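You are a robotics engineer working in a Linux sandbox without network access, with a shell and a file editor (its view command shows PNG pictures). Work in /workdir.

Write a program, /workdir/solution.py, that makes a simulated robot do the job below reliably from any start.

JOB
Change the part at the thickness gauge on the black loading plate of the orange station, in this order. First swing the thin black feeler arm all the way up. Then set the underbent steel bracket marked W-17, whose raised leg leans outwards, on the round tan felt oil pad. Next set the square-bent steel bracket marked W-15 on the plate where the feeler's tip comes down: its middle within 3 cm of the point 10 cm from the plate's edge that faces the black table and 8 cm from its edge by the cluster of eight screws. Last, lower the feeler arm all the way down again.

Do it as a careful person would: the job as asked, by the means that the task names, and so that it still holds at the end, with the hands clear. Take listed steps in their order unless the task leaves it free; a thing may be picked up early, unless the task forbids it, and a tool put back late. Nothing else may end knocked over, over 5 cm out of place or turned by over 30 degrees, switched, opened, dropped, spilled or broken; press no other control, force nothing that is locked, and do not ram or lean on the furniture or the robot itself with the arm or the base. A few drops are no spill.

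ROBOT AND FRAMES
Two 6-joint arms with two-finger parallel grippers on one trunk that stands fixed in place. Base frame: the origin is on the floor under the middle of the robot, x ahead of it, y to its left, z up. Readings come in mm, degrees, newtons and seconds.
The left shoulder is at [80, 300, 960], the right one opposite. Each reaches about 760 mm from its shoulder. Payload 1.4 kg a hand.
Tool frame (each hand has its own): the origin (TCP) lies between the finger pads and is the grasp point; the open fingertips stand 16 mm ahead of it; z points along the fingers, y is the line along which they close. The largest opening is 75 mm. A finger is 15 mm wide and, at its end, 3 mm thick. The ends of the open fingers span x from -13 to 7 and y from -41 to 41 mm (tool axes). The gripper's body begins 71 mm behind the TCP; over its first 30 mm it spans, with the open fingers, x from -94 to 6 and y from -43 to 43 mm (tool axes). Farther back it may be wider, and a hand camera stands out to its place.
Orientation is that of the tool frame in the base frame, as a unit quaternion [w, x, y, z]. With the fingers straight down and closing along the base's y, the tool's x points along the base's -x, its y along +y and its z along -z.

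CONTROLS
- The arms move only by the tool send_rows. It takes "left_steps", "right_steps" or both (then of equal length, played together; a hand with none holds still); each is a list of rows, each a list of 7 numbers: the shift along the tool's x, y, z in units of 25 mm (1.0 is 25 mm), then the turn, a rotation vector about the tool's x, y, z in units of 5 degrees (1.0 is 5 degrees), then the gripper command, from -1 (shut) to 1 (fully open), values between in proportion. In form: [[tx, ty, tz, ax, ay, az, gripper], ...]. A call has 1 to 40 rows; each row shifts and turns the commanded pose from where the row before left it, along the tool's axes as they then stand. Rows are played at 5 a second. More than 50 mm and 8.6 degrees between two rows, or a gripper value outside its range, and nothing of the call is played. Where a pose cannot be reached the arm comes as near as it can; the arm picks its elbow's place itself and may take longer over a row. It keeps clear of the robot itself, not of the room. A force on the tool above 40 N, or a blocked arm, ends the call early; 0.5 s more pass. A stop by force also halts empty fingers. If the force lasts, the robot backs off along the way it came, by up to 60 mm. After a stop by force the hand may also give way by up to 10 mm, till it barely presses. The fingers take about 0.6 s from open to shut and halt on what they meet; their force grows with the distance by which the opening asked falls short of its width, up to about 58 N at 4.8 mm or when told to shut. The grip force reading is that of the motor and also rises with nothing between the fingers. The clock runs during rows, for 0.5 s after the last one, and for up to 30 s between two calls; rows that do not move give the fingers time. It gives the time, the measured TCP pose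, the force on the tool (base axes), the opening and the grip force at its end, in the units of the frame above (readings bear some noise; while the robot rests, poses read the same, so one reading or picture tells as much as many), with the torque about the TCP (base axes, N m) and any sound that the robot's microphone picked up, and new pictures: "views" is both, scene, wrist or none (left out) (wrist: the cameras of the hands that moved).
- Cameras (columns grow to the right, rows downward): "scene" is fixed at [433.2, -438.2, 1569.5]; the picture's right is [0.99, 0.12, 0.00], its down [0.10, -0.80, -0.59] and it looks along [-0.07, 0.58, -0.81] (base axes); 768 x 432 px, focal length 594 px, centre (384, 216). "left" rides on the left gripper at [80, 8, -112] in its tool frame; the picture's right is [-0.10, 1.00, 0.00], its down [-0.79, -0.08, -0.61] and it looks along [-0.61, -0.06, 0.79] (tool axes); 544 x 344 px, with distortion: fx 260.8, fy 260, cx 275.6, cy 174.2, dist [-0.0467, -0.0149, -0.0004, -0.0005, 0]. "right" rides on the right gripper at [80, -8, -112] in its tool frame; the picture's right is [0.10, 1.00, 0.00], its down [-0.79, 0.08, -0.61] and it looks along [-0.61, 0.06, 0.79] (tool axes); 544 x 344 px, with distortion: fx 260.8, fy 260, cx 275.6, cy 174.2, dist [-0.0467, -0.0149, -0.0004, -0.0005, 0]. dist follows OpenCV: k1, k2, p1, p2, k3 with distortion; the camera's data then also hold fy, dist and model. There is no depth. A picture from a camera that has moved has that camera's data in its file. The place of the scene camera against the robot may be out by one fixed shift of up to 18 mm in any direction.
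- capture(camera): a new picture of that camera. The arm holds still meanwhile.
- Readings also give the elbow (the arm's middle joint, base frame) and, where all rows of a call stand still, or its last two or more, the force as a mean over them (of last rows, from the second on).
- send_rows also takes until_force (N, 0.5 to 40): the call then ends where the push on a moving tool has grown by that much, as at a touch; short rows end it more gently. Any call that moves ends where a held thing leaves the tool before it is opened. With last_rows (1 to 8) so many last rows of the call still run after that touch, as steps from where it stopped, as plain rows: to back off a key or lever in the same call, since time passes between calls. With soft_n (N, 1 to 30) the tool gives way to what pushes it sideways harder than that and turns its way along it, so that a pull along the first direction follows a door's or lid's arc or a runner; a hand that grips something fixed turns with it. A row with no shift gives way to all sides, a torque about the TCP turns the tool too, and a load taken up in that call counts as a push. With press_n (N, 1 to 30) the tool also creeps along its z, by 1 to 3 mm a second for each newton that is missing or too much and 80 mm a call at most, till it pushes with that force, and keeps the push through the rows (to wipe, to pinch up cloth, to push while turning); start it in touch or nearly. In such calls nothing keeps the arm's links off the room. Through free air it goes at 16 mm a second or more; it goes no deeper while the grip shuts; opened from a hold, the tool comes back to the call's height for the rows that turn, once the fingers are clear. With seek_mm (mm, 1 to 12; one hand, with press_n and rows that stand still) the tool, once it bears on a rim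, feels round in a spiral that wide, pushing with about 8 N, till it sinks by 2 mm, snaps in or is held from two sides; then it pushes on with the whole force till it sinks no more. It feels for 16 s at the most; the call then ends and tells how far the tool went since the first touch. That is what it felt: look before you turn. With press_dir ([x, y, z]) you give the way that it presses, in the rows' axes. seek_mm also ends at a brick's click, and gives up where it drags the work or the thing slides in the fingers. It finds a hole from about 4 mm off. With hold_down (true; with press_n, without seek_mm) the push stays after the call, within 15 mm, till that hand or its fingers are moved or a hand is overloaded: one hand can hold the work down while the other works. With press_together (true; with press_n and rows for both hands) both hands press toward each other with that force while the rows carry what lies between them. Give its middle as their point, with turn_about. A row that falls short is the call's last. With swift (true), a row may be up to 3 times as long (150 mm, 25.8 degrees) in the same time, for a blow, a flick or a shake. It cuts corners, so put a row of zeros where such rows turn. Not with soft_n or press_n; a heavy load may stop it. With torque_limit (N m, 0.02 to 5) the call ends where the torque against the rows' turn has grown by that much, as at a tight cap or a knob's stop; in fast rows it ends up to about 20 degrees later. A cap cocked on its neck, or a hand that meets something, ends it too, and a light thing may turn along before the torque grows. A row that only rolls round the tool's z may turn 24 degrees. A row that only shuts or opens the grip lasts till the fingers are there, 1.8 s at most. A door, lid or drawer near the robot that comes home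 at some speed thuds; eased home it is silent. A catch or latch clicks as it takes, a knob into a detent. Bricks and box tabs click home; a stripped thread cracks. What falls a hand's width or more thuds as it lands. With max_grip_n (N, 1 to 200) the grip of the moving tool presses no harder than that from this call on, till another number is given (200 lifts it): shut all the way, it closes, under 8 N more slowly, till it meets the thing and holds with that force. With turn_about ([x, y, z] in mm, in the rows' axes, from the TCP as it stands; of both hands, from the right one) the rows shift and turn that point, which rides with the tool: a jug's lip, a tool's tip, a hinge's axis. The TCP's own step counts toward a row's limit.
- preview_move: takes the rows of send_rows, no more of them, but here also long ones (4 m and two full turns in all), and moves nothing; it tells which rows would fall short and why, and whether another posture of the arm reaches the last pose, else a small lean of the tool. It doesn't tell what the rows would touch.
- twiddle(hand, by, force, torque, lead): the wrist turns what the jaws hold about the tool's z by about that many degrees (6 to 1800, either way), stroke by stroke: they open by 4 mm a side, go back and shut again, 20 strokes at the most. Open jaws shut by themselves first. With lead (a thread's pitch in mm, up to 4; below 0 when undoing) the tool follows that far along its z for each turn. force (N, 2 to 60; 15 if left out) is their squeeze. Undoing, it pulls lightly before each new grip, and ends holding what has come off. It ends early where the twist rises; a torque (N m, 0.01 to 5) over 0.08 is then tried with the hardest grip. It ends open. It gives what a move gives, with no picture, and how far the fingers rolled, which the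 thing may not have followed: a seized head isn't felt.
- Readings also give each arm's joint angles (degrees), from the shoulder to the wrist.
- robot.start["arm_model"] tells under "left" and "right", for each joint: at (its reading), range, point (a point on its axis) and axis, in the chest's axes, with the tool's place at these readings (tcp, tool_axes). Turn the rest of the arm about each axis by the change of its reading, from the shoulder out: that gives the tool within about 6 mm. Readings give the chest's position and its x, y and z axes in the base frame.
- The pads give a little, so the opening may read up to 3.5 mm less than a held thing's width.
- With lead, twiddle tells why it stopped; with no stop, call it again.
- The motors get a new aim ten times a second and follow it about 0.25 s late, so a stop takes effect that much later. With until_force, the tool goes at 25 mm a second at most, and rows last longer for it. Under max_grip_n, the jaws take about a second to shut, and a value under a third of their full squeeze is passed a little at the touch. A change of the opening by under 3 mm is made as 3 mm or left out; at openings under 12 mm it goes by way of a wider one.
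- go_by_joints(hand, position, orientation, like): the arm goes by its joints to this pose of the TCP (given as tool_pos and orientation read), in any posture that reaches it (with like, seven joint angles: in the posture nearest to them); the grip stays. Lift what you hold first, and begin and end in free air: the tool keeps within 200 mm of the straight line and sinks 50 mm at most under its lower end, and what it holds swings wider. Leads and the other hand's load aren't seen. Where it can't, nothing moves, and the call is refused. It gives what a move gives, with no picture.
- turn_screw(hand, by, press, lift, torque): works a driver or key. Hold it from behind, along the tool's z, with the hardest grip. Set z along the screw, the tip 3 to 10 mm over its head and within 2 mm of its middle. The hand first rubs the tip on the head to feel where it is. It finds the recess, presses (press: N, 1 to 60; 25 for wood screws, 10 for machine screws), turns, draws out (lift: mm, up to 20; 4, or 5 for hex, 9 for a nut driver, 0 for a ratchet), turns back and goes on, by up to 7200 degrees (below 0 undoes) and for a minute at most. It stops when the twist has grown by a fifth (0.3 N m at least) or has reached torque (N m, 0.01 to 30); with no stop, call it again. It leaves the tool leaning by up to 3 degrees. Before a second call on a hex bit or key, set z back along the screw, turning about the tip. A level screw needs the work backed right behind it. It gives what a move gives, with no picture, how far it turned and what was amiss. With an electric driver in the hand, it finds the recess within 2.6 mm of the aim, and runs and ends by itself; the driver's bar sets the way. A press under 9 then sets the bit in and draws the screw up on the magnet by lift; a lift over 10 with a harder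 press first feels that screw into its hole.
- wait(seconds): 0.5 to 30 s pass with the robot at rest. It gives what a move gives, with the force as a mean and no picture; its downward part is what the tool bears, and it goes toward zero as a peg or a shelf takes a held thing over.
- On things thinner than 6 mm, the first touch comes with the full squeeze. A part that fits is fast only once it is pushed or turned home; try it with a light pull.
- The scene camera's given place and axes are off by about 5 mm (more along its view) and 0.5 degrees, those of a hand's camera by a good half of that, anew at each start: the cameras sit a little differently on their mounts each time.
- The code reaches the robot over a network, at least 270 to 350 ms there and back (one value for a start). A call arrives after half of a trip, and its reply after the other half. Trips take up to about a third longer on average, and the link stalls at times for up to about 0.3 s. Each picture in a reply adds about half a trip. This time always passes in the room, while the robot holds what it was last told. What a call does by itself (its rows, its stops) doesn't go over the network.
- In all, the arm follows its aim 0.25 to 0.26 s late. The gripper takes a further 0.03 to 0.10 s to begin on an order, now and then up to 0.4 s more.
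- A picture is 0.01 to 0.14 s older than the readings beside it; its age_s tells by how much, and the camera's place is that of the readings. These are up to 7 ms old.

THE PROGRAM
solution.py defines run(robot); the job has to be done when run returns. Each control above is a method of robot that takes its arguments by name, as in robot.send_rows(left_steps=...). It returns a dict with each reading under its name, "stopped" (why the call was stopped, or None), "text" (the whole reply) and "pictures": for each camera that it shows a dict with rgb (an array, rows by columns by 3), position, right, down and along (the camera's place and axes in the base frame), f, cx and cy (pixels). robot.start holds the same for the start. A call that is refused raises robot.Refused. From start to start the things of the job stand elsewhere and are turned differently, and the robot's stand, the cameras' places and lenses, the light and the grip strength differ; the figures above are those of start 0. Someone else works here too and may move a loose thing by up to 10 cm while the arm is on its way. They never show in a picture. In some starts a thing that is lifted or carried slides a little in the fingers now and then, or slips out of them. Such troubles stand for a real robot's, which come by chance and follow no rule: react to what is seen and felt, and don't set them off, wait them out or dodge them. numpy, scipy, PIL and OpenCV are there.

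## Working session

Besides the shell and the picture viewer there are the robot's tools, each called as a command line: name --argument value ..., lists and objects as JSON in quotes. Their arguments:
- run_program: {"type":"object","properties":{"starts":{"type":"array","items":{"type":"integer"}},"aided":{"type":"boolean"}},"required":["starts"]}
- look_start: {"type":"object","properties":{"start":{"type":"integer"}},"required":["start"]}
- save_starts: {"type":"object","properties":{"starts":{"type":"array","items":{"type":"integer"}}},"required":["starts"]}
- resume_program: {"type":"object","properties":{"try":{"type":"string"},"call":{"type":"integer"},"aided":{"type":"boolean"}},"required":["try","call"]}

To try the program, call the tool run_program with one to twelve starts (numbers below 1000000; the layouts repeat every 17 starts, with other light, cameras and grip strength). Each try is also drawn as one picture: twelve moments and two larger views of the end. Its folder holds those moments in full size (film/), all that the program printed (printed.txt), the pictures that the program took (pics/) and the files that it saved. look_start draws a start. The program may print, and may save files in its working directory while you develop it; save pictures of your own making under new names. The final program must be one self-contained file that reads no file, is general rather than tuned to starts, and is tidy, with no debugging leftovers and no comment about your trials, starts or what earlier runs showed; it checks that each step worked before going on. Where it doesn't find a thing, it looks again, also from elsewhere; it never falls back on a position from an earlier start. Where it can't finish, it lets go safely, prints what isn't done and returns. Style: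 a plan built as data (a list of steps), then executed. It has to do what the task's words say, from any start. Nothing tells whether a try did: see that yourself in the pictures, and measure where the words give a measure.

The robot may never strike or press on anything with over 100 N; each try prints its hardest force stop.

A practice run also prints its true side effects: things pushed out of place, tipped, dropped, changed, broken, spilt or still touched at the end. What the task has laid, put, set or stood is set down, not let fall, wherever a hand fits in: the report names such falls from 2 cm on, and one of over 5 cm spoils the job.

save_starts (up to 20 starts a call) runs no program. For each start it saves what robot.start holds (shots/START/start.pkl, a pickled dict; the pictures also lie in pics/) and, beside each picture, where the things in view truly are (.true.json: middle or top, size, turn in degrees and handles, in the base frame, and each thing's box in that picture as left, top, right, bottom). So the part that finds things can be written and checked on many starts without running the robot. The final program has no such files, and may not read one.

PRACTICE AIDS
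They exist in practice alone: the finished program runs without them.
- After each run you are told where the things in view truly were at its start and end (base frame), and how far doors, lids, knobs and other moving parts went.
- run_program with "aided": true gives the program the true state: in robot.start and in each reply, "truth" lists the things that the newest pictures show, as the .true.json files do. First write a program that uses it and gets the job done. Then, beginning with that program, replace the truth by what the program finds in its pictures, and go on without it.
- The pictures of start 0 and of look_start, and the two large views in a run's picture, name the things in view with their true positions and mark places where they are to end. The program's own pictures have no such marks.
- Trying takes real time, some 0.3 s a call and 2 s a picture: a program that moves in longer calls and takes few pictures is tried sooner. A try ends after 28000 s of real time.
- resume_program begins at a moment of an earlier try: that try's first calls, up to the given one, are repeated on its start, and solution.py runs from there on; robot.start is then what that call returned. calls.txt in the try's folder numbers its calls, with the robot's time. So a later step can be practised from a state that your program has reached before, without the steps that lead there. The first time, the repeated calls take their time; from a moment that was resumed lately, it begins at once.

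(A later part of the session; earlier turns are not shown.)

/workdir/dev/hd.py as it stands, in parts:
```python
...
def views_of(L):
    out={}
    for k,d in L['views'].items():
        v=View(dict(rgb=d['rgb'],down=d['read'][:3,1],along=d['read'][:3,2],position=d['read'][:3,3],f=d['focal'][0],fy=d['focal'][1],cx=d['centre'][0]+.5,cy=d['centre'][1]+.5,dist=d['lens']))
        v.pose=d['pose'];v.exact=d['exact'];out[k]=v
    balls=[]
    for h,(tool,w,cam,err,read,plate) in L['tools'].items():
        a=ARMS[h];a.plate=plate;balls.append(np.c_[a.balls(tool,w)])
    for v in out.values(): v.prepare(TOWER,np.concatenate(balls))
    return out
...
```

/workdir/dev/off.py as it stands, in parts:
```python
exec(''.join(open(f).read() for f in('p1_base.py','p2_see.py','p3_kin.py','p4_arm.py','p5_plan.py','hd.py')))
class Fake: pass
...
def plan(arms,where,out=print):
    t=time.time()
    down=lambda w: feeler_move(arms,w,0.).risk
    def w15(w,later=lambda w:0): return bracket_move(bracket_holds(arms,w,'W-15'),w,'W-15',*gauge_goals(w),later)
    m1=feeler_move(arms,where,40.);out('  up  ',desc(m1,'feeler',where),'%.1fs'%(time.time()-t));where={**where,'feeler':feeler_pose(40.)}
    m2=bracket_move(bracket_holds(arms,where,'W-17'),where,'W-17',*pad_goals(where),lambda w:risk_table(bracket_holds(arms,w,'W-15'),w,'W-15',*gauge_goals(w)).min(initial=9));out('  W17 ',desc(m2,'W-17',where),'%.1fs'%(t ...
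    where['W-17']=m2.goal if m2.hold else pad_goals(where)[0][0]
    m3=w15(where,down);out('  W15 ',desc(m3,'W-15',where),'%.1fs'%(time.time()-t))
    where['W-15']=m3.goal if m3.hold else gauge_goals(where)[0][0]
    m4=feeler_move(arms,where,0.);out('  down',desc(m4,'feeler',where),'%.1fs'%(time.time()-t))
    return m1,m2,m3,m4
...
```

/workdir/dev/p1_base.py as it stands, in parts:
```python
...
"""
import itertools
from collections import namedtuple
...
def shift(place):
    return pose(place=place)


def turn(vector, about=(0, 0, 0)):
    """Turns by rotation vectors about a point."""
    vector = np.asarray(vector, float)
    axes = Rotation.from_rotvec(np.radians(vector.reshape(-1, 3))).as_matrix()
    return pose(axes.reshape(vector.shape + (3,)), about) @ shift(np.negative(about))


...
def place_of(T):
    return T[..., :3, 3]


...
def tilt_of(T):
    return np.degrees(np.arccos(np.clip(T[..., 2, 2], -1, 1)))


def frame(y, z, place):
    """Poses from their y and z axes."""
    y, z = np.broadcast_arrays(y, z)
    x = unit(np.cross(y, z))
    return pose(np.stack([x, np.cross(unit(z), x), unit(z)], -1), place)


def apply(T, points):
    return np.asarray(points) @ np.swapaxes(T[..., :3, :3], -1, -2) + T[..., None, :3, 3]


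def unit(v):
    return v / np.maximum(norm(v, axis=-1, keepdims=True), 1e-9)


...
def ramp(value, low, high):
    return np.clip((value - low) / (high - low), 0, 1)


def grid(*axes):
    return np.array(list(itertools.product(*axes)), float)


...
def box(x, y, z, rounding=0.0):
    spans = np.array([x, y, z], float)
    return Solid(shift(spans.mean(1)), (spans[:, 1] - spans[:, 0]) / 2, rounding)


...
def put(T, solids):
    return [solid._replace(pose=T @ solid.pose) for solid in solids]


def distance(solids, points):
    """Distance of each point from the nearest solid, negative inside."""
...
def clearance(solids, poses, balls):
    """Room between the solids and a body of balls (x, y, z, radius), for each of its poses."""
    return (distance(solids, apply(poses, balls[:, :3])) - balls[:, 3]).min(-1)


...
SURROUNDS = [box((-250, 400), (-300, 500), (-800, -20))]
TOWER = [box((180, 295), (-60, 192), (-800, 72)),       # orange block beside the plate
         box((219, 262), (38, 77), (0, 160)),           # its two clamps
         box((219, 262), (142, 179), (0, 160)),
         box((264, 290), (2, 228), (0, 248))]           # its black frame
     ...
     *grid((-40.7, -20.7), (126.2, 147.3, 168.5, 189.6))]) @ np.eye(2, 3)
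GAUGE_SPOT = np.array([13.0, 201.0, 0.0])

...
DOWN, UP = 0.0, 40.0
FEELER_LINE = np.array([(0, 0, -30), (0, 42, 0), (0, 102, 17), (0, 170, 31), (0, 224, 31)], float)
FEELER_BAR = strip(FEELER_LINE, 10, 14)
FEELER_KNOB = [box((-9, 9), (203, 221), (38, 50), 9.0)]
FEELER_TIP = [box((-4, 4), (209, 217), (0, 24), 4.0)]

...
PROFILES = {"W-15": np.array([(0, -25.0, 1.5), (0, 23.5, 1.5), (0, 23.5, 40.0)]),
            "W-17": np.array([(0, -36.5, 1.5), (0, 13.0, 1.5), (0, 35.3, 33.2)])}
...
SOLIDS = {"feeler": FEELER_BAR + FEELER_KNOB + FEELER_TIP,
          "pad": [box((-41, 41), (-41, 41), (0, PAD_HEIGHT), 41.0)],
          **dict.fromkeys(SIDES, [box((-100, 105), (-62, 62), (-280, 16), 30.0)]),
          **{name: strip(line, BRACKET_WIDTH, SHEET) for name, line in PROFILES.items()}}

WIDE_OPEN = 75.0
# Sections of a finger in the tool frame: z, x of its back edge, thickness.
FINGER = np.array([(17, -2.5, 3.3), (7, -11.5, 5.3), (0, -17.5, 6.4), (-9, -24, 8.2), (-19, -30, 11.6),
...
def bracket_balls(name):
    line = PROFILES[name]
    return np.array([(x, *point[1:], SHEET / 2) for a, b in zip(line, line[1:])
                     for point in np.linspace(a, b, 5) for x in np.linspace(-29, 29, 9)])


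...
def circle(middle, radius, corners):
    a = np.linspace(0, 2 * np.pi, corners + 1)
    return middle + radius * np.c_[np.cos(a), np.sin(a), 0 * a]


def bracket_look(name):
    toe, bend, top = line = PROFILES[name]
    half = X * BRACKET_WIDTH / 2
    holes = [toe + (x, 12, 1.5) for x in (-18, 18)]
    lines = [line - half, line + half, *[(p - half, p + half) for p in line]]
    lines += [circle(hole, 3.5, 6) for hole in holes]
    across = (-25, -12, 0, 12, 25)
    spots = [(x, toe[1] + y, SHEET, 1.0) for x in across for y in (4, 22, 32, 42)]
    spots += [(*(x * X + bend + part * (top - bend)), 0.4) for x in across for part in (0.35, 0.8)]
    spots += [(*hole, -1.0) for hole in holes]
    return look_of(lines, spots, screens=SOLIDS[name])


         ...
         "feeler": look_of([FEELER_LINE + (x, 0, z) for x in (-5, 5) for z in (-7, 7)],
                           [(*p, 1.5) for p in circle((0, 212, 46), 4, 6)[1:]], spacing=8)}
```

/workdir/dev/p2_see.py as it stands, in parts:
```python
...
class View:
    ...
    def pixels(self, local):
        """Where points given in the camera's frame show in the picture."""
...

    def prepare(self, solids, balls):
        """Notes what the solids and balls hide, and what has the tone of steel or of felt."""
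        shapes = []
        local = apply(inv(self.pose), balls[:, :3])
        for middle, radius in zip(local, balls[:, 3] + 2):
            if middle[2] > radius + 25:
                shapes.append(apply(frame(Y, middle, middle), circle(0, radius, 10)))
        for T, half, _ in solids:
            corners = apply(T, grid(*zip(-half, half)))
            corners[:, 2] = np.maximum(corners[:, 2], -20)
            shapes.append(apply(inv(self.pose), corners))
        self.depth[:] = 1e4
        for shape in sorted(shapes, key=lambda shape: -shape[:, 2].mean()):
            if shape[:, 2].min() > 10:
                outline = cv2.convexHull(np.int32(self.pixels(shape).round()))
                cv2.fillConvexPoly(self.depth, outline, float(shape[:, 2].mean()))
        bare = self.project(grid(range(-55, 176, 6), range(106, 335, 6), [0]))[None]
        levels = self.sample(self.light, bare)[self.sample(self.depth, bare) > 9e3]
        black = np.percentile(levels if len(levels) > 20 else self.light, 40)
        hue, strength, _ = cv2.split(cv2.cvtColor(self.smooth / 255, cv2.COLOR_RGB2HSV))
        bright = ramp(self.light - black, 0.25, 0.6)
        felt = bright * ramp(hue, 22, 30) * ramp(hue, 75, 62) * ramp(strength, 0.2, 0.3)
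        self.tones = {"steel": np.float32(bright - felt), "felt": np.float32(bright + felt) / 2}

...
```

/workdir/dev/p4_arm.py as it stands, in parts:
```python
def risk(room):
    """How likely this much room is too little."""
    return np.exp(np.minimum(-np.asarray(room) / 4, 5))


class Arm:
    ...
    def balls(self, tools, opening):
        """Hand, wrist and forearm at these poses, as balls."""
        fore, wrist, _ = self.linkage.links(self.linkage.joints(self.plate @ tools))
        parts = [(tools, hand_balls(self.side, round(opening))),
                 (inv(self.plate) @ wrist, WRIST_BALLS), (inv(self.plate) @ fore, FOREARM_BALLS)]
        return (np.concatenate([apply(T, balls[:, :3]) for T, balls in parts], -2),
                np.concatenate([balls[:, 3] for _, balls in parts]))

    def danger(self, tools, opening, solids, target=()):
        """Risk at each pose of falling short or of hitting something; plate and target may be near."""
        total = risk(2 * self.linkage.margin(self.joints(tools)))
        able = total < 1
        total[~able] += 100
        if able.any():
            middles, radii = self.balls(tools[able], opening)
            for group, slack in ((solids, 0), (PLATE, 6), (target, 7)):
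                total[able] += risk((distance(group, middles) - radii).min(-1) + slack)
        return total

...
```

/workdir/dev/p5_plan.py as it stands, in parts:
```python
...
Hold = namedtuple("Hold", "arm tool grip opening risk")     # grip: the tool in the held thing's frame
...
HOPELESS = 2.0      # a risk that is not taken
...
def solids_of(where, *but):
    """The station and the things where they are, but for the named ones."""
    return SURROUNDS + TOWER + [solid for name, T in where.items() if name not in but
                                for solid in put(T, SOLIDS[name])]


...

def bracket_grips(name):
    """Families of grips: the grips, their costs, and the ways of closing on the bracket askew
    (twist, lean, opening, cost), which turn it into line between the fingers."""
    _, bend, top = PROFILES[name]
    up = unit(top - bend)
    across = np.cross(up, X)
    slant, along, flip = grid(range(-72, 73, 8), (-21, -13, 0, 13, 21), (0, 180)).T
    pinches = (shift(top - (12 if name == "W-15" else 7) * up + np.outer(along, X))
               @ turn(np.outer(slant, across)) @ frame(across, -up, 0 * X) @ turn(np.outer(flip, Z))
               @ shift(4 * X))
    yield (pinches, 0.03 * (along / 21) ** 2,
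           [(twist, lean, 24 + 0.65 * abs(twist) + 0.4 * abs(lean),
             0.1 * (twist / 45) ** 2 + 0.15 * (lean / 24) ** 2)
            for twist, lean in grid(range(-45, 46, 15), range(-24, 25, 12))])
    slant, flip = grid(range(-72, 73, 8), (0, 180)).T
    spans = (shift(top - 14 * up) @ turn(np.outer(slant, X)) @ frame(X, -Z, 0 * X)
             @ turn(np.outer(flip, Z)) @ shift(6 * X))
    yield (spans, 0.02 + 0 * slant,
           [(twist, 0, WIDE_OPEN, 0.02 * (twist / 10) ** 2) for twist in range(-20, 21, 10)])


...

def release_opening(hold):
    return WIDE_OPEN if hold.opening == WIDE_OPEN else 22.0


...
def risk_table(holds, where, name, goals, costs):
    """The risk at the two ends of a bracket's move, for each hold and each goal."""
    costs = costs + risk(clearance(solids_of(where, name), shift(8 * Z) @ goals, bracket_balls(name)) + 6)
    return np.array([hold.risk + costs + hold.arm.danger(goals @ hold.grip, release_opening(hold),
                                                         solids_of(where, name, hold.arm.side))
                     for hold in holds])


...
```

```bash
cd /workdir/dev; python3 - <<'E'
s=open('p1_base.py').read()
s=s.replace("FEELER_KNOB = [box((-9, 9), (203, 221), (38, 50), 9.0)]","FEELER_KNOB = [box((-9, 9), (205, 223), (38, 57), 9.0)]")
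s=s.replace("FEELER_TIP = [box((-4, 4), (209, 217), (0, 24), 4.0)]","FEELER_TIP = [box((-4, 4), (211, 219), (0, 24), 4.0)]")
s=s.replace("(0, 42, 0), (0, 102, 17), (0, 170, 31), (0, 224, 31)","(0, 44, 0), (0, 104, 17), (0, 172, 31), (0, 226, 31)")
s=s.replace("circle((0, 212, 46), 4, 6)","circle((0, 214, 48), 4, 6)")
s=s.replace("[13.0, 201.0, 0.0]","[14.0, 200.5, 0.0]")
s=s.replace('''    spots += [(*(x * X + bend + part * (top - bend)), 0.4) for x in across for part in (0.35, 0.8)]''','''    inner = bend + 2.2 * np.cross(X, unit(top - bend))      # the outer face mirrors the black plate
    spots += [(*(x * X + inner + part * (top - bend)), 0.7) for x in across for part in (0.35, 0.75)]''')
s=s.replace("WIDE_OPEN = 75.0\n","WIDE_OPEN = 75.0\nFINGER_PAD = np.array([-3.0, 0.0, 7.0])\n")
open('p1_base.py','w').write(s)

s=open('p2_see.py').read()
a=s.index('    def prepare(');b=s.index('        bare = self.project')
s=s[:a]+'''    def cover(self, shapes, depth_of):
        """Draws convex shapes, given in the camera's frame, into the depth picture."""
        depths = np.full_like(self.depth, 1e4)
        for shape in sorted(shapes, key=lambda shape: -depth_of(shape[:, 2])):
            if shape[:, 2].min() > 10:
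                outline = cv2.convexHull(np.int32(self.pixels(shape).round()))
                cv2.fillConvexPoly(depths, outline, float(depth_of(shape[:, 2])))
        self.depth = np.minimum(self.depth, depths)

    def corners(self, solids):
        return [apply(inv(self.pose) @ T, grid(*zip(-half, half))) for T, half, _ in solids]

    def behind(self, solids):
        """The same view, with what these solids hide left out as well."""
        view = copy.copy(self)
        view.cover(self.corners(solids), np.min)
        return view

    def prepare(self, balls):
        """Notes what the tower and the robot's balls hide, and what has the tone of steel or felt."""
        discs = [apply(frame(Y, middle, middle), circle(0, radius + 2, 10))
                 for middle, radius in zip(apply(inv(self.pose), balls[:, :3]), balls[:, 3])
                 if middle[2] > radius + 25]
        self.cover(discs + self.corners(TOWER), np.mean)
'''+s[b:]
open('p2_see.py','w').write(s)
s=open('p1_base.py').read().replace("import itertools","import copy\nimport itertools").replace("(-60, 192), (-800, 72)), ","(-60, 192), (-20, 72)),  ")
open('p1_base.py','w').write(s)
s=open('hd.py').read().replace("v.prepare(TOWER,","v.prepare(");open('hd.py','w').write(s)

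s=open('p4_arm.py').read()
s=s.replace('''            for group, slack in ((solids, 0), (PLATE, 6), (target, 7)):
                total[able] += risk((distance(group, middles) - radii).min(-1) + slack)''','''            for group, slack in ((solids, 0), (PLATE, 7 - radii / 4), (target, 7)):
                total[able] += risk((distance(group, middles) - radii + slack).min(-1))''')
open('p4_arm.py','w').write(s)

s=open('p5_plan.py').read()
a=s.index('def bracket_grips');b=s.index('def release_opening')
s=s[:a]+'''def pinches(name, flip, x):
    """Grips on the two faces of the raised leg, for rows x of five numbers between -1 and 1.

    The fingers may come askew by a turn, which the bracket then follows as they close.
    Gives grips, turns, openings and costs.
    """
    slant, along, depth, twist, lean = (x * (72, 20, 5, 45, 18) + (0, 0, 14, 0, 0)).T
    _, bend, top = PROFILES[name]
    up = unit(top - bend)
    across = np.cross(up, X)
    grips = (shift(top - np.outer(depth, up) + np.outer(along, X)) @ turn(np.outer(slant, across))
             @ frame(flip * across, -up, 0 * X) @ shift(-FINGER_PAD))
    openings = 24 + 8 * np.round((0.6 * abs(twist) + 0.4 * abs(lean)) / 8)
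    costs = (x - (0, 0, 1, 0, 0)) ** 2 @ (0, 0.04, 0.012, 0.1, 0.1)
    return grips, np.outer(twist, Z) + np.outer(lean, X), openings, costs


def spans(name, flip, x):
    """Likewise, grips across the bracket's width, on the two side edges of the raised leg."""
    slant, farther, depth, twist, lean = (x * (72, 5, 7, 18, 10) + (0, 5, 17, 0, 0)).T
    _, bend, top = PROFILES[name]
    grips = (shift(top - np.outer(depth, unit(top - bend))) @ turn(np.outer(twist, unit(top - bend)))
             @ turn(np.outer(slant, X)) @ frame(flip * X, -Z, 0 * X) @ shift(np.outer(farther, Z) - FINGER_PAD))
    costs = 0.02 + (x - (0, 1, 1, 0, 0)) ** 2 @ (0, 0.008, 0.008, 0.08, 0.05)
    return grips, np.outer(lean, Y), np.full(len(x), WIDE_OPEN), costs


def bracket_holds(arms, where, name, rounds=3):
    """Good ways of taking a bracket where it lies: the best for each arm, kind of grip and slant."""
    dice, holds = np.random.default_rng(0), []
    for arm, kind, flip in itertools.product(arms, (pinches, spans), (1, -1)):
        solids, target = solids_of(where, name, arm.side), put(where[name], SOLIDS[name])
        x = dice.uniform(-1, 1, (500, 5))
        for scatter in 0.4 * 0.6 ** np.arange(rounds):
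            grips, skews, openings, risks = kind(name, flip, x)
            tools = where[name] @ turn(skews, place_of(grips)) @ grips
            risks += 0.1 * ramp(180 - tilt_of(tools), 30, 80) ** 2
            for opening in set(openings):
                risks[openings == opening] += arm.danger(tools[openings == opening], opening, solids, target)
            fair = risks < 10
            risks[fair] += risk(clearance(solids, tools[fair] @ inv(grips[fair]), bracket_balls(name)) + 12)
            order = np.flatnonzero(fair)[np.argsort(risks[fair])]
            best = order[np.unique(np.floor(x[order, :2] * (6, 0.9)), axis=0, return_index=True)[1]]
            if not len(best):
                break
            x = np.r_[x[best], np.clip(dice.normal(np.repeat(x[best], 20, 0), scatter), -1, 0.999)]
        holds += [Hold(arm, tools[i], grips[i], openings[i], risks[i]) for i in best if risks[i] < HOPELESS]
    return holds


'''+s[b:]
open('p5_plan.py','w').write(s)
s=open('off.py').read().replace("risk_table(bracket_holds(arms,w,'W-15')","risk_table(bracket_holds(arms,w,'W-15',2)");open('off.py','w').write(s)
E
export OMP_NUM_THREADS=1; python3 off.py 0 1 2 3 4 5 6 7 8 > /tmp/a.txt & python3 off.py 9 10 11 12 13 14 15 16 > /tmp/b.txt; wait; cat /tmp/a.txt /tmp/b.txt | sed 's/\. /  /g; s/\.\]/]/g; s/  */ /g; s/\[[^W]*W-17/W-17/' | grep -v ' up \| down '
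```

```text
0 W-17 [ 30 286] 137 W-15 [ 88 134] 42 pad [148 288] 78
 W17 l risk 0.32 hold 0.11 open 75 tilt 30 skew [-0 0 -0] at [-0 26 25] q [-33 44 66 53 -25 53] goal [152 285] -120 3.5s
 W15 l risk 0.44 hold 0.11 open 75 tilt 49 skew [ 0 2 -0] at [ 0 25 24] q [-38 55 56 25 23 -23] goal [ 20 212] -20 9.3s
1 W-17 [ 33 273] 151 W-15 [127 173] -92 pad [153 292] 103
 W17 l risk 0.46 hold 0.11 open 75 tilt 41 skew [ 0 1 -0] at [-0 24 23] q [-24 43 72 37 -32 44] goal [158 290] -120 2.2s
 W15 l risk 0.65 hold 0.33 open 32 tilt 50 skew [12 0 0] at [-27 24 30] q [-18 51 64 17 -14 28] goal [ 20 206] -50 4.8s
2 W-17 [ 51 181] -87 W-15 [131 155] 99 pad [112 296] 83
 W17 l risk 0.36 hold 0.14 open 75 tilt 28 skew [-0 -0 0] at [-1 24 26] q [-35 60 36 74 27 -76] goal [112 291] 180 3.3s
 W15 l risk 0.33 hold 0.04 open 32 tilt 26 skew [-4 0 -9] at [ 3 24 28] q [-29 61 35 58 -3 17] goal [ 14 216] 0 8.3s
3 W-17 [ 18 298] 43 W-15 [124 151] -92 pad [152 243] 171
 W17 l risk 0.44 hold 0.10 open 75 tilt 36 skew [0 1 0] at [ 0 33 25] q [-44 27 98 26 23 -35] goal [152 248] 0 2.3s
 W15 r risk 0.63 hold 0.20 open 75 tilt 45 skew [0 2 0] at [-0 20 30] q [27 65 34 37 10 -8] goal [ 17 204] -60 6.9s
4 W-17 [ 38 272] -7 W-15 [105 151] 112 pad [141 264] -97
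 W17 l risk 0.32 hold 0.11 open 75 tilt 35 skew [0 0 0] at [ 0 35 28] q [-20 24 103 23 -18 27] goal [137 267] 60 2.4s
 W15 l risk 0.44 hold 0.03 open 32 tilt 31 skew [-0 -0 9] at [ 4 24 29] q [-28 60 38 52 7 -12] goal [ 8 218] 20 4.8s
5 W-17 [ 16 281] 101 W-15 [ 73 152] 71 pad [131 261] -43
 W17 l risk 0.37 hold 0.12 open 75 tilt 40 skew [-0 1 0] at [ 0 23 24] q [-25 52 54 74 -40 95] goal [130 256] 165 3.3s
 W15 l risk 0.52 hold 0.07 open 32 tilt 47 skew [ 0 -0 9] at [13 24 31] q [-25 53 58 26 -21 21] goal [ -1 204] 80 6.0s
6 W-17 [ 42 238] 174 W-15 [102 132] -64 pad [150 266] 107
 W17 l risk 0.24 hold 0.11 open 75 tilt 35 skew [ 0 -0 -0] at [-0 24 27] q [-33 47 64 36 -10 15] goal [153 262] -135 2.1s
 W15 l risk 0.24 hold 0.05 open 32 tilt 47 skew [ 3 -0 -5] at [-12 24 26] q [-31 56 54 23 7 -2] goal [ 20 210] -40 5.0s
7 W-17 [ 27 250] -133 W-15 [ 94 151] -16 pad [148 264] -105
 W17 l risk 0.25 hold 0.11 open 75 tilt 44 skew [ 0 1 -0] at [ 0 25 23] q [-41 43 75 27 29 -33] goal [153 264] -90 2.9s
 W15 r risk 0.23 hold 0.05 open 32 tilt 49 skew [-6 -0 7] at [-11 24 28] q [31 47 71 13 -0 -8] goal [ 20 206] -50 6.7s
8 W-17 [ 15 278] 10 W-15 [ 95 162] -89 pad [120 265] -151
 W17 l risk 0.27 hold 0.11 open 75 tilt 17 skew [ 0 -0 0] at [ 0 32 27] q [-36 28 91 43 1 0] goal [115 266] 75 3.6s
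 W15 l risk 0.22 hold 0.04 open 32 tilt 38 skew [-2 0 -6] at [-9 24 29] q [-23 48 62 35 -18 21] goal [ 20 206] -50 10.1s
9 W-17 [ 21 257] 0 W-15 [ 49 130] -36 pad [141 260] -135
 W17 l risk 0.28 hold 0.11 open 75 tilt 22 skew [ 0 -1 0] at [-0 34 28] q [-35 39 74 46 -4 7] goal [141 265] 0 3.3s
 W15 r risk 0.33 hold 0.08 open 40 tilt 43 skew [ -9 0 -17] at [-9 24 29] q [ 34 54 52 44 -32 30] goal [ 20 212] -20 8.1s
10 W-17 [ 38 200] 1 W-15 [145 168] -5 pad [145 308] -103
 W17 l risk 0.29 hold 0.10 open 75 tilt 27 skew [-0 -1 0] at [-0 33 26] q [ 8 12 117 24 -3 6] goal [149 312] -45 3.6s
 W15 l risk 0.72 hold 0.08 open 32 tilt 50 skew [ -2 -0 -17] at [-17 24 26] q [ 8 22 113 13 40 -48] goal [ 20 210] -40 10.7s
11 W-17 [ 13 289] -14 W-15 [ 83 154] 118 pad [126 308] -99
 W17 r risk 0.34 hold 0.12 open 75 tilt 49 skew [ 0 1 -0] at [-0 25 25] q [ 33 53 56 65 48 -83] goal [130 311] -60 3.4s
 W15 l risk 0.51 hold 0.08 open 32 tilt 37 skew [11 -0 1] at [ 1 24 31] q [-33 63 34 46 2 -20] goal [ 8 218] 20 6.9s
12 W-17 [ 14 269] -77 W-15 [ 64 130] -6 pad [131 248] -83
 W17 r risk 0.26 hold 0.11 open 75 tilt 48 skew [ 0 1 -0] at [ 0 28 22] q [ 35 37 90 6 17 -15] goal [135 246] -120 3.4s
 W15 r risk 0.42 hold 0.14 open 40 tilt 23 skew [-14 0 16] at [-16 24 29] q [ 31 60 37 61 -4 -28] goal [ 20 210] -30 6.3s
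13 W-17 [ 21 301] 72 W-15 [ 35 127] -121 pad [138 293] -135
 W17 l risk 0.29 hold 0.10 open 75 tilt 21 skew [-0 -0 -0] at [ 0 31 28] q [-26 50 61 81 -17 -52] goal [143 295] -75 4.2s
 W15 l risk 0.28 hold 0.08 open 32 tilt 43 skew [-4 0 7] at [-13 24 32] q [-27 58 45 44 -30 31] goal [ 20 206] -50 9.1s
14 W-17 [ 18 300] -143 W-15 [143 137] -75 pad [154 266] 0
 W17 l risk 1.02 hold 0.11 open 75 tilt 41 skew [-0 0 0] at [-0 24 24] q [-39 32 94 17 18 -23] goal [159 266] -90 1.9s
 W15 r risk 1.43 hold 0.47 open 75 tilt 47 skew [ 0 -4 -0] at [-2 18 24] q [ 28 70 27 37 9 -14] goal [ 20 206] -50 7.2s
15 W-17 [ 4 279] -154 W-15 [106 136] 94 pad [131 258] -126
 W17 l risk 0.31 hold 0.10 open 75 tilt 32 skew [ 0 -1 -0] at [ 0 26 24] q [-39 39 77 33 10 -18] goal [128 254] 150 2.3s
 W15 l risk 0.45 hold 0.04 open 32 tilt 41 skew [ 0 -0 14] at [ 8 24 28] q [-33 61 40 38 4 -5] goal [ -1 210] 60 5.7s
16 W-17 [ 42 239] 171 W-15 [104 126] 28 pad [145 296] -171
 W17 l risk 0.30 hold 0.11 open 75 tilt 32 skew [ 0 2 -0] at [-0 24 26] q [ 0 12 119 18 -4 9] goal [144 291] 165 3.0s
 W15 l risk 0.51 hold 0.04 open 32 tilt 24 skew [-1 0 8] at [13 24 30] q [ 12 33 82 53 -22 64] goal [ 14 216] 0 8.4s
```

```bash
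cd /workdir/dev && wc -l p*.py dbg.py && cat p1_base.py
```

```text
  259 p1_base.py
  252 p2_see.py
   52 p3_kin.py
  100 p4_arm.py
  222 p5_plan.py
  223 p6_job.py
   63 dbg.py
 1171 total
"""Change the part at the thickness gauge.

The station is found by the screw heads on its loading plate.  They also tell, for every picture,
where its camera and the hand under it truly are.  Brackets, pad and feeler arm are found by
fitting their outlines to the pictures; grips and paths are chosen by reach and clearance.

Lengths are mm, angles degrees, poses 4 x 4 matrices.  Unless said otherwise they are in the
plate frame: x along the feeler's hinge towards the tower, y from the hinge to the feeler's tip,
z up from the top of the plate.
"""
import copy
import itertools
from collections import namedtuple
from functools import lru_cache

import cv2
import numpy as np
from numpy.linalg import inv, norm
from scipy.optimize import least_squares
from scipy.spatial.transform import Rotation


class Trouble(Exception):
    """A step did not go as it should."""


# ---------------------------------------------------------------- geometry

X, Y, Z = np.eye(3)


def pose(axes=np.eye(3), place=(0, 0, 0)):
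    axes, place = np.asarray(axes, float), np.asarray(place, float)
    T = np.zeros(np.broadcast_shapes(axes.shape[:-2], place.shape[:-1]) + (4, 4))
    T[..., :3, :3], T[..., :3, 3], T[..., 3, 3] = axes, place, 1
    return T


def shift(place):
    return pose(place=place)


def turn(vector, about=(0, 0, 0)):
    """Turns by rotation vectors about a point."""
    vector = np.asarray(vector, float)
    axes = Rotation.from_rotvec(np.radians(vector.reshape(-1, 3))).as_matrix()
    return pose(axes.reshape(vector.shape + (3,)), about) @ shift(np.negative(about))


def turn_of(T):
    return np.degrees(Rotation.from_matrix(T[..., :3, :3]).as_rotvec())


def place_of(T):
    return T[..., :3, 3]


def yaw_of(T):
    return np.degrees(np.arctan2(T[..., 1, 0], T[..., 0, 0]))


def tilt_of(T):
    return np.degrees(np.arccos(np.clip(T[..., 2, 2], -1, 1)))


def frame(y, z, place):
    """Poses from their y and z axes."""
    y, z = np.broadcast_arrays(y, z)
    x = unit(np.cross(y, z))
    return pose(np.stack([x, np.cross(unit(z), x), unit(z)], -1), place)


def apply(T, points):
    return np.asarray(points) @ np.swapaxes(T[..., :3, :3], -1, -2) + T[..., None, :3, 3]


def unit(v):
    return v / np.maximum(norm(v, axis=-1, keepdims=True), 1e-9)


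def dot(a, b):
    return np.sum(a * b, -1)


def ramp(value, low, high):
    return np.clip((value - low) / (high - low), 0, 1)


def grid(*axes):
    return np.array(list(itertools.product(*axes)), float)


def through(poses, mm=10.0, degrees=4.0):
    """Small straight steps through these poses."""
    path = [poses[0]]
    for a, b in zip(poses, poses[1:]):
        way, swing = place_of(b) - place_of(a), turn_of(inv(a) @ b)
        parts = np.linspace(0, 1, int(max(norm(way) / mm, norm(swing) / degrees)) + 2)[1:, None]
        path += list(shift(parts * way) @ a @ turn(parts * swing))


Solid = namedtuple("Solid", "pose half rounding")


def box(x, y, z, rounding=0.0):
    spans = np.array([x, y, z], float)
    return Solid(shift(spans.mean(1)), (spans[:, 1] - spans[:, 0]) / 2, rounding)


def strip(line, width, thickness):
    """The boxes of a strip that is bent along a line in the y-z plane."""
    return [Solid(frame(b - a, np.cross(X, b - a), (a + b) / 2),
                  np.array([width, norm(b - a), thickness]) / 2, 0.0)
            for a, b in zip(line, line[1:])]


def put(T, solids):
    return [solid._replace(pose=T @ solid.pose) for solid in solids]


def distance(solids, points):
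    """Distance of each point from the nearest solid, negative inside."""
    flat = np.ascontiguousarray(points.reshape(-1, 3).T, np.float32)
    best = np.full(flat.shape[1], 1e3, np.float32)

    def outside(a, b):
        return np.sqrt(np.maximum(a, 0) ** 2 + np.maximum(b, 0) ** 2) + np.minimum(np.maximum(a, b), 0)

    for T, half, rounding in solids:
        back = inv(T).astype(np.float32)
        core = np.float32(half - (rounding, rounding, 0))
        x, y, z = abs(back[:3, :3] @ flat + back[:3, 3:]) - core[:, None]
        best = np.minimum(best, outside(outside(x, y) - rounding, z))
    return best.reshape(points.shape[:-1])


def clearance(solids, poses, balls):
    """Room between the solids and a body of balls (x, y, z, radius), for each of its poses."""
    return (distance(solids, apply(poses, balls[:, :3])) - balls[:, 3]).min(-1)


# ---------------------------------------------------------------- what the things are like

PLATE_HEIGHT = 800.0
PLATE = [box((-62, 182), (102, 342), (-800, 0))]
PLATE_MIDDLE = np.array([60.0, 220.0, 0.0])
SURROUNDS = [box((-250, 400), (-300, 500), (-800, -20))]
TOWER = [box((180, 295), (-60, 192), (-20, 72)),        # orange block beside the plate
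         box((219, 262), (38, 77), (0, 160)),           # its two clamps
         box((219, 262), (142, 179), (0, 160)),
         box((264, 290), (2, 228), (0, 248))]           # its black frame
SCREWS = np.array(
    [(-51.8, 322.4), (-8.7, 323.4), (33.5, 324.3), (96.8, 324.6), (160.2, 324.6), (-38.8, 255.0),
     (3.4, 256.0), (41.8, 258.0), (96.7, 258.1), (160.3, 257.9), (36.7, 194.6), (94.0, 194.8),
     (160.4, 194.9), (36.7, 154.6), (88.7, 154.5), (157.4, 151.6), (34.8, 117.3), (84.8, 117.3),
     *grid((-40.7, -20.7), (126.2, 147.3, 168.5, 189.6))]) @ np.eye(2, 3)
GAUGE_SPOT = np.array([14.0, 200.5, 0.0])

HINGE = np.array([0.0, 0.0, -35.0])
DOWN, UP = 0.0, 40.0
FEELER_LINE = np.array([(0, 0, -30), (0, 44, 0), (0, 104, 17), (0, 172, 31), (0, 226, 31)], float)
FEELER_BAR = strip(FEELER_LINE, 10, 14)
FEELER_KNOB = [box((-9, 9), (205, 223), (38, 57), 9.0)]
FEELER_TIP = [box((-4, 4), (211, 219), (0, 24), 4.0)]

# A bracket's frame lies under its middle, with y towards the raised leg: toe, bend, top edge.
PROFILES = {"W-15": np.array([(0, -25.0, 1.5), (0, 23.5, 1.5), (0, 23.5, 40.0)]),
            "W-17": np.array([(0, -36.5, 1.5), (0, 13.0, 1.5), (0, 35.3, 33.2)])}
BRACKET_WIDTH, SHEET = 60.0, 3.0
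PAD_HEIGHT = 19.0
SIDES = ("left", "right")
SOLIDS = {"feeler": FEELER_BAR + FEELER_KNOB + FEELER_TIP,
          "pad": [box((-41, 41), (-41, 41), (0, PAD_HEIGHT), 41.0)],
          **dict.fromkeys(SIDES, [box((-100, 105), (-62, 62), (-280, 16), 30.0)]),
          **{name: strip(line, BRACKET_WIDTH, SHEET) for name, line in PROFILES.items()}}

WIDE_OPEN = 75.0
FINGER_PAD = np.array([-3.0, 0.0, 7.0])
# Sections of a finger in the tool frame: z, x of its back edge, thickness.
FINGER = np.array([(17, -2.5, 3.3), (7, -11.5, 5.3), (0, -17.5, 6.4), (-9, -24, 8.2), (-19, -30, 11.6),
                   (-30, -35.5, 16.6), (-40, -45, 20.8), (-50, -68, 23.6)])
FOREARM_BALLS = np.array([(0, 0, 0, 48), *np.linspace((-45, 0, 45, 48), (0, 0, 252, 42), 6)])
WRIST_BALLS = np.array([(0, 0, 35, 38), (-45, 0, 45, 30), (-40, 0, 74, 34), (-68, 0, 74, 37)], float)


def feeler_pose(angle):
    return turn(np.multiply.outer(angle, X), HINGE)


@lru_cache(None)
def hand_balls(side, opening):
    """Fingers, body and camera of a hand, as balls (x, y, z, radius) in its tool frame."""
    finger = [(x, thick / 2, min(z, 16), thick / 2) for z, back, thick in FINGER
              for x in np.linspace(back + thick / 2, 6 - thick / 2, int((6 - back) / (7 + thick / 2)) + 1)]
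    finger += [(x, y, -62, 7) for x in np.linspace(-89, 1, 7) for y in (4, 19)]
    balls = [(x, sign * (opening / 2 + y), z, radius) for x, y, z, radius in finger for sign in (-1, 1)]
    balls += [(x, y, -79, 15) for x in (-82, -57, -31, -6) for y in (-32, -11, 11, 32)]
    balls += [(-44, 0, z, 33) for z in (-110, -140, -170)]
    lean = 0.1 if side == "left" else -0.1
    balls += [(x, lean * x, -119, 8) for x in range(-5, 70, 12)] + [(86, 80 * lean, -119, 20)]
    return np.array(balls, float)


@lru_cache(None)
def bracket_balls(name):
    line = PROFILES[name]
    return np.array([(x, *point[1:], SHEET / 2) for a, b in zip(line, line[1:])
                     for point in np.linspace(a, b, 5) for x in np.linspace(-29, 29, 9)])


# How a thing looks: points along its edges, spots that do (weight above 0) or do not have its
# tone, and the flat faces with which it hides parts of itself.
Look = namedtuple("Look", "edges tangents spots weights tone screens")


def look_of(lines, spots=(), tone="steel", screens=(), spacing=6.0):
    edges = [(a + (b - a) * (i + 0.5) / n, unit(b - a))
             for line in map(np.asarray, lines) for a, b in zip(line, line[1:])
             for n in [int(norm(b - a) / spacing) + 1] for i in range(n)]
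    spots = np.array(spots, float).reshape(-1, 4)
    return Look(*np.swapaxes(edges, 0, 1), spots[:, :3], spots[:, 3], tone, screens)


def circle(middle, radius, corners):
    a = np.linspace(0, 2 * np.pi, corners + 1)
    return middle + radius * np.c_[np.cos(a), np.sin(a), 0 * a]


def bracket_look(name):
    toe, bend, top = line = PROFILES[name]
    half = X * BRACKET_WIDTH / 2
    holes = [toe + (x, 12, 1.5) for x in (-18, 18)]
    lines = [line - half, line + half, *[(p - half, p + half) for p in line]]
    lines += [circle(hole, 3.5, 6) for hole in holes]
    across = (-25, -12, 0, 12, 25)
    spots = [(x, toe[1] + y, SHEET, 1.0) for x in across for y in (4, 22, 32, 42)]
    inner = bend + 2.2 * np.cross(X, unit(top - bend))      # the outer face mirrors the black plate
    spots += [(*(x * X + inner + part * (top - bend)), 0.7) for x in across for part in (0.35, 0.75)]
    spots += [(*hole, -1.0) for hole in holes]
    return look_of(lines, spots, screens=SOLIDS[name])


def pad_look():
    spots = [(*p, 1.0) for radius, count in ((10, 5), (22, 10), (33, 24))
             for p in circle(PAD_HEIGHT * Z, radius, count)[1:]]
    return look_of([circle((PAD_HEIGHT - 2) * Z, 41, 48)], spots, "felt")


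def fingers_look():
    z, back, thick = FINGER.T
    outline = np.r_[np.c_[back, 0 * z, z][5::-1], [(5, 0, 16)], np.c_[5 + 0 * z, thick, z]]
    return look_of([(outline + WIDE_OPEN / 2 * Y) * (1, sign, 1) for sign in (-1, 1)], spacing=2)


LOOKS = {"pad": pad_look(), "fingers": fingers_look(), **{name: bracket_look(name) for name in PROFILES},
         "feeler": look_of([FEELER_LINE + (x, 0, z) for x in (-5, 5) for z in (-7, 7)],
                           [(*p, 1.5) for p in circle((0, 214, 48), 4, 6)[1:]], spacing=8)}
```

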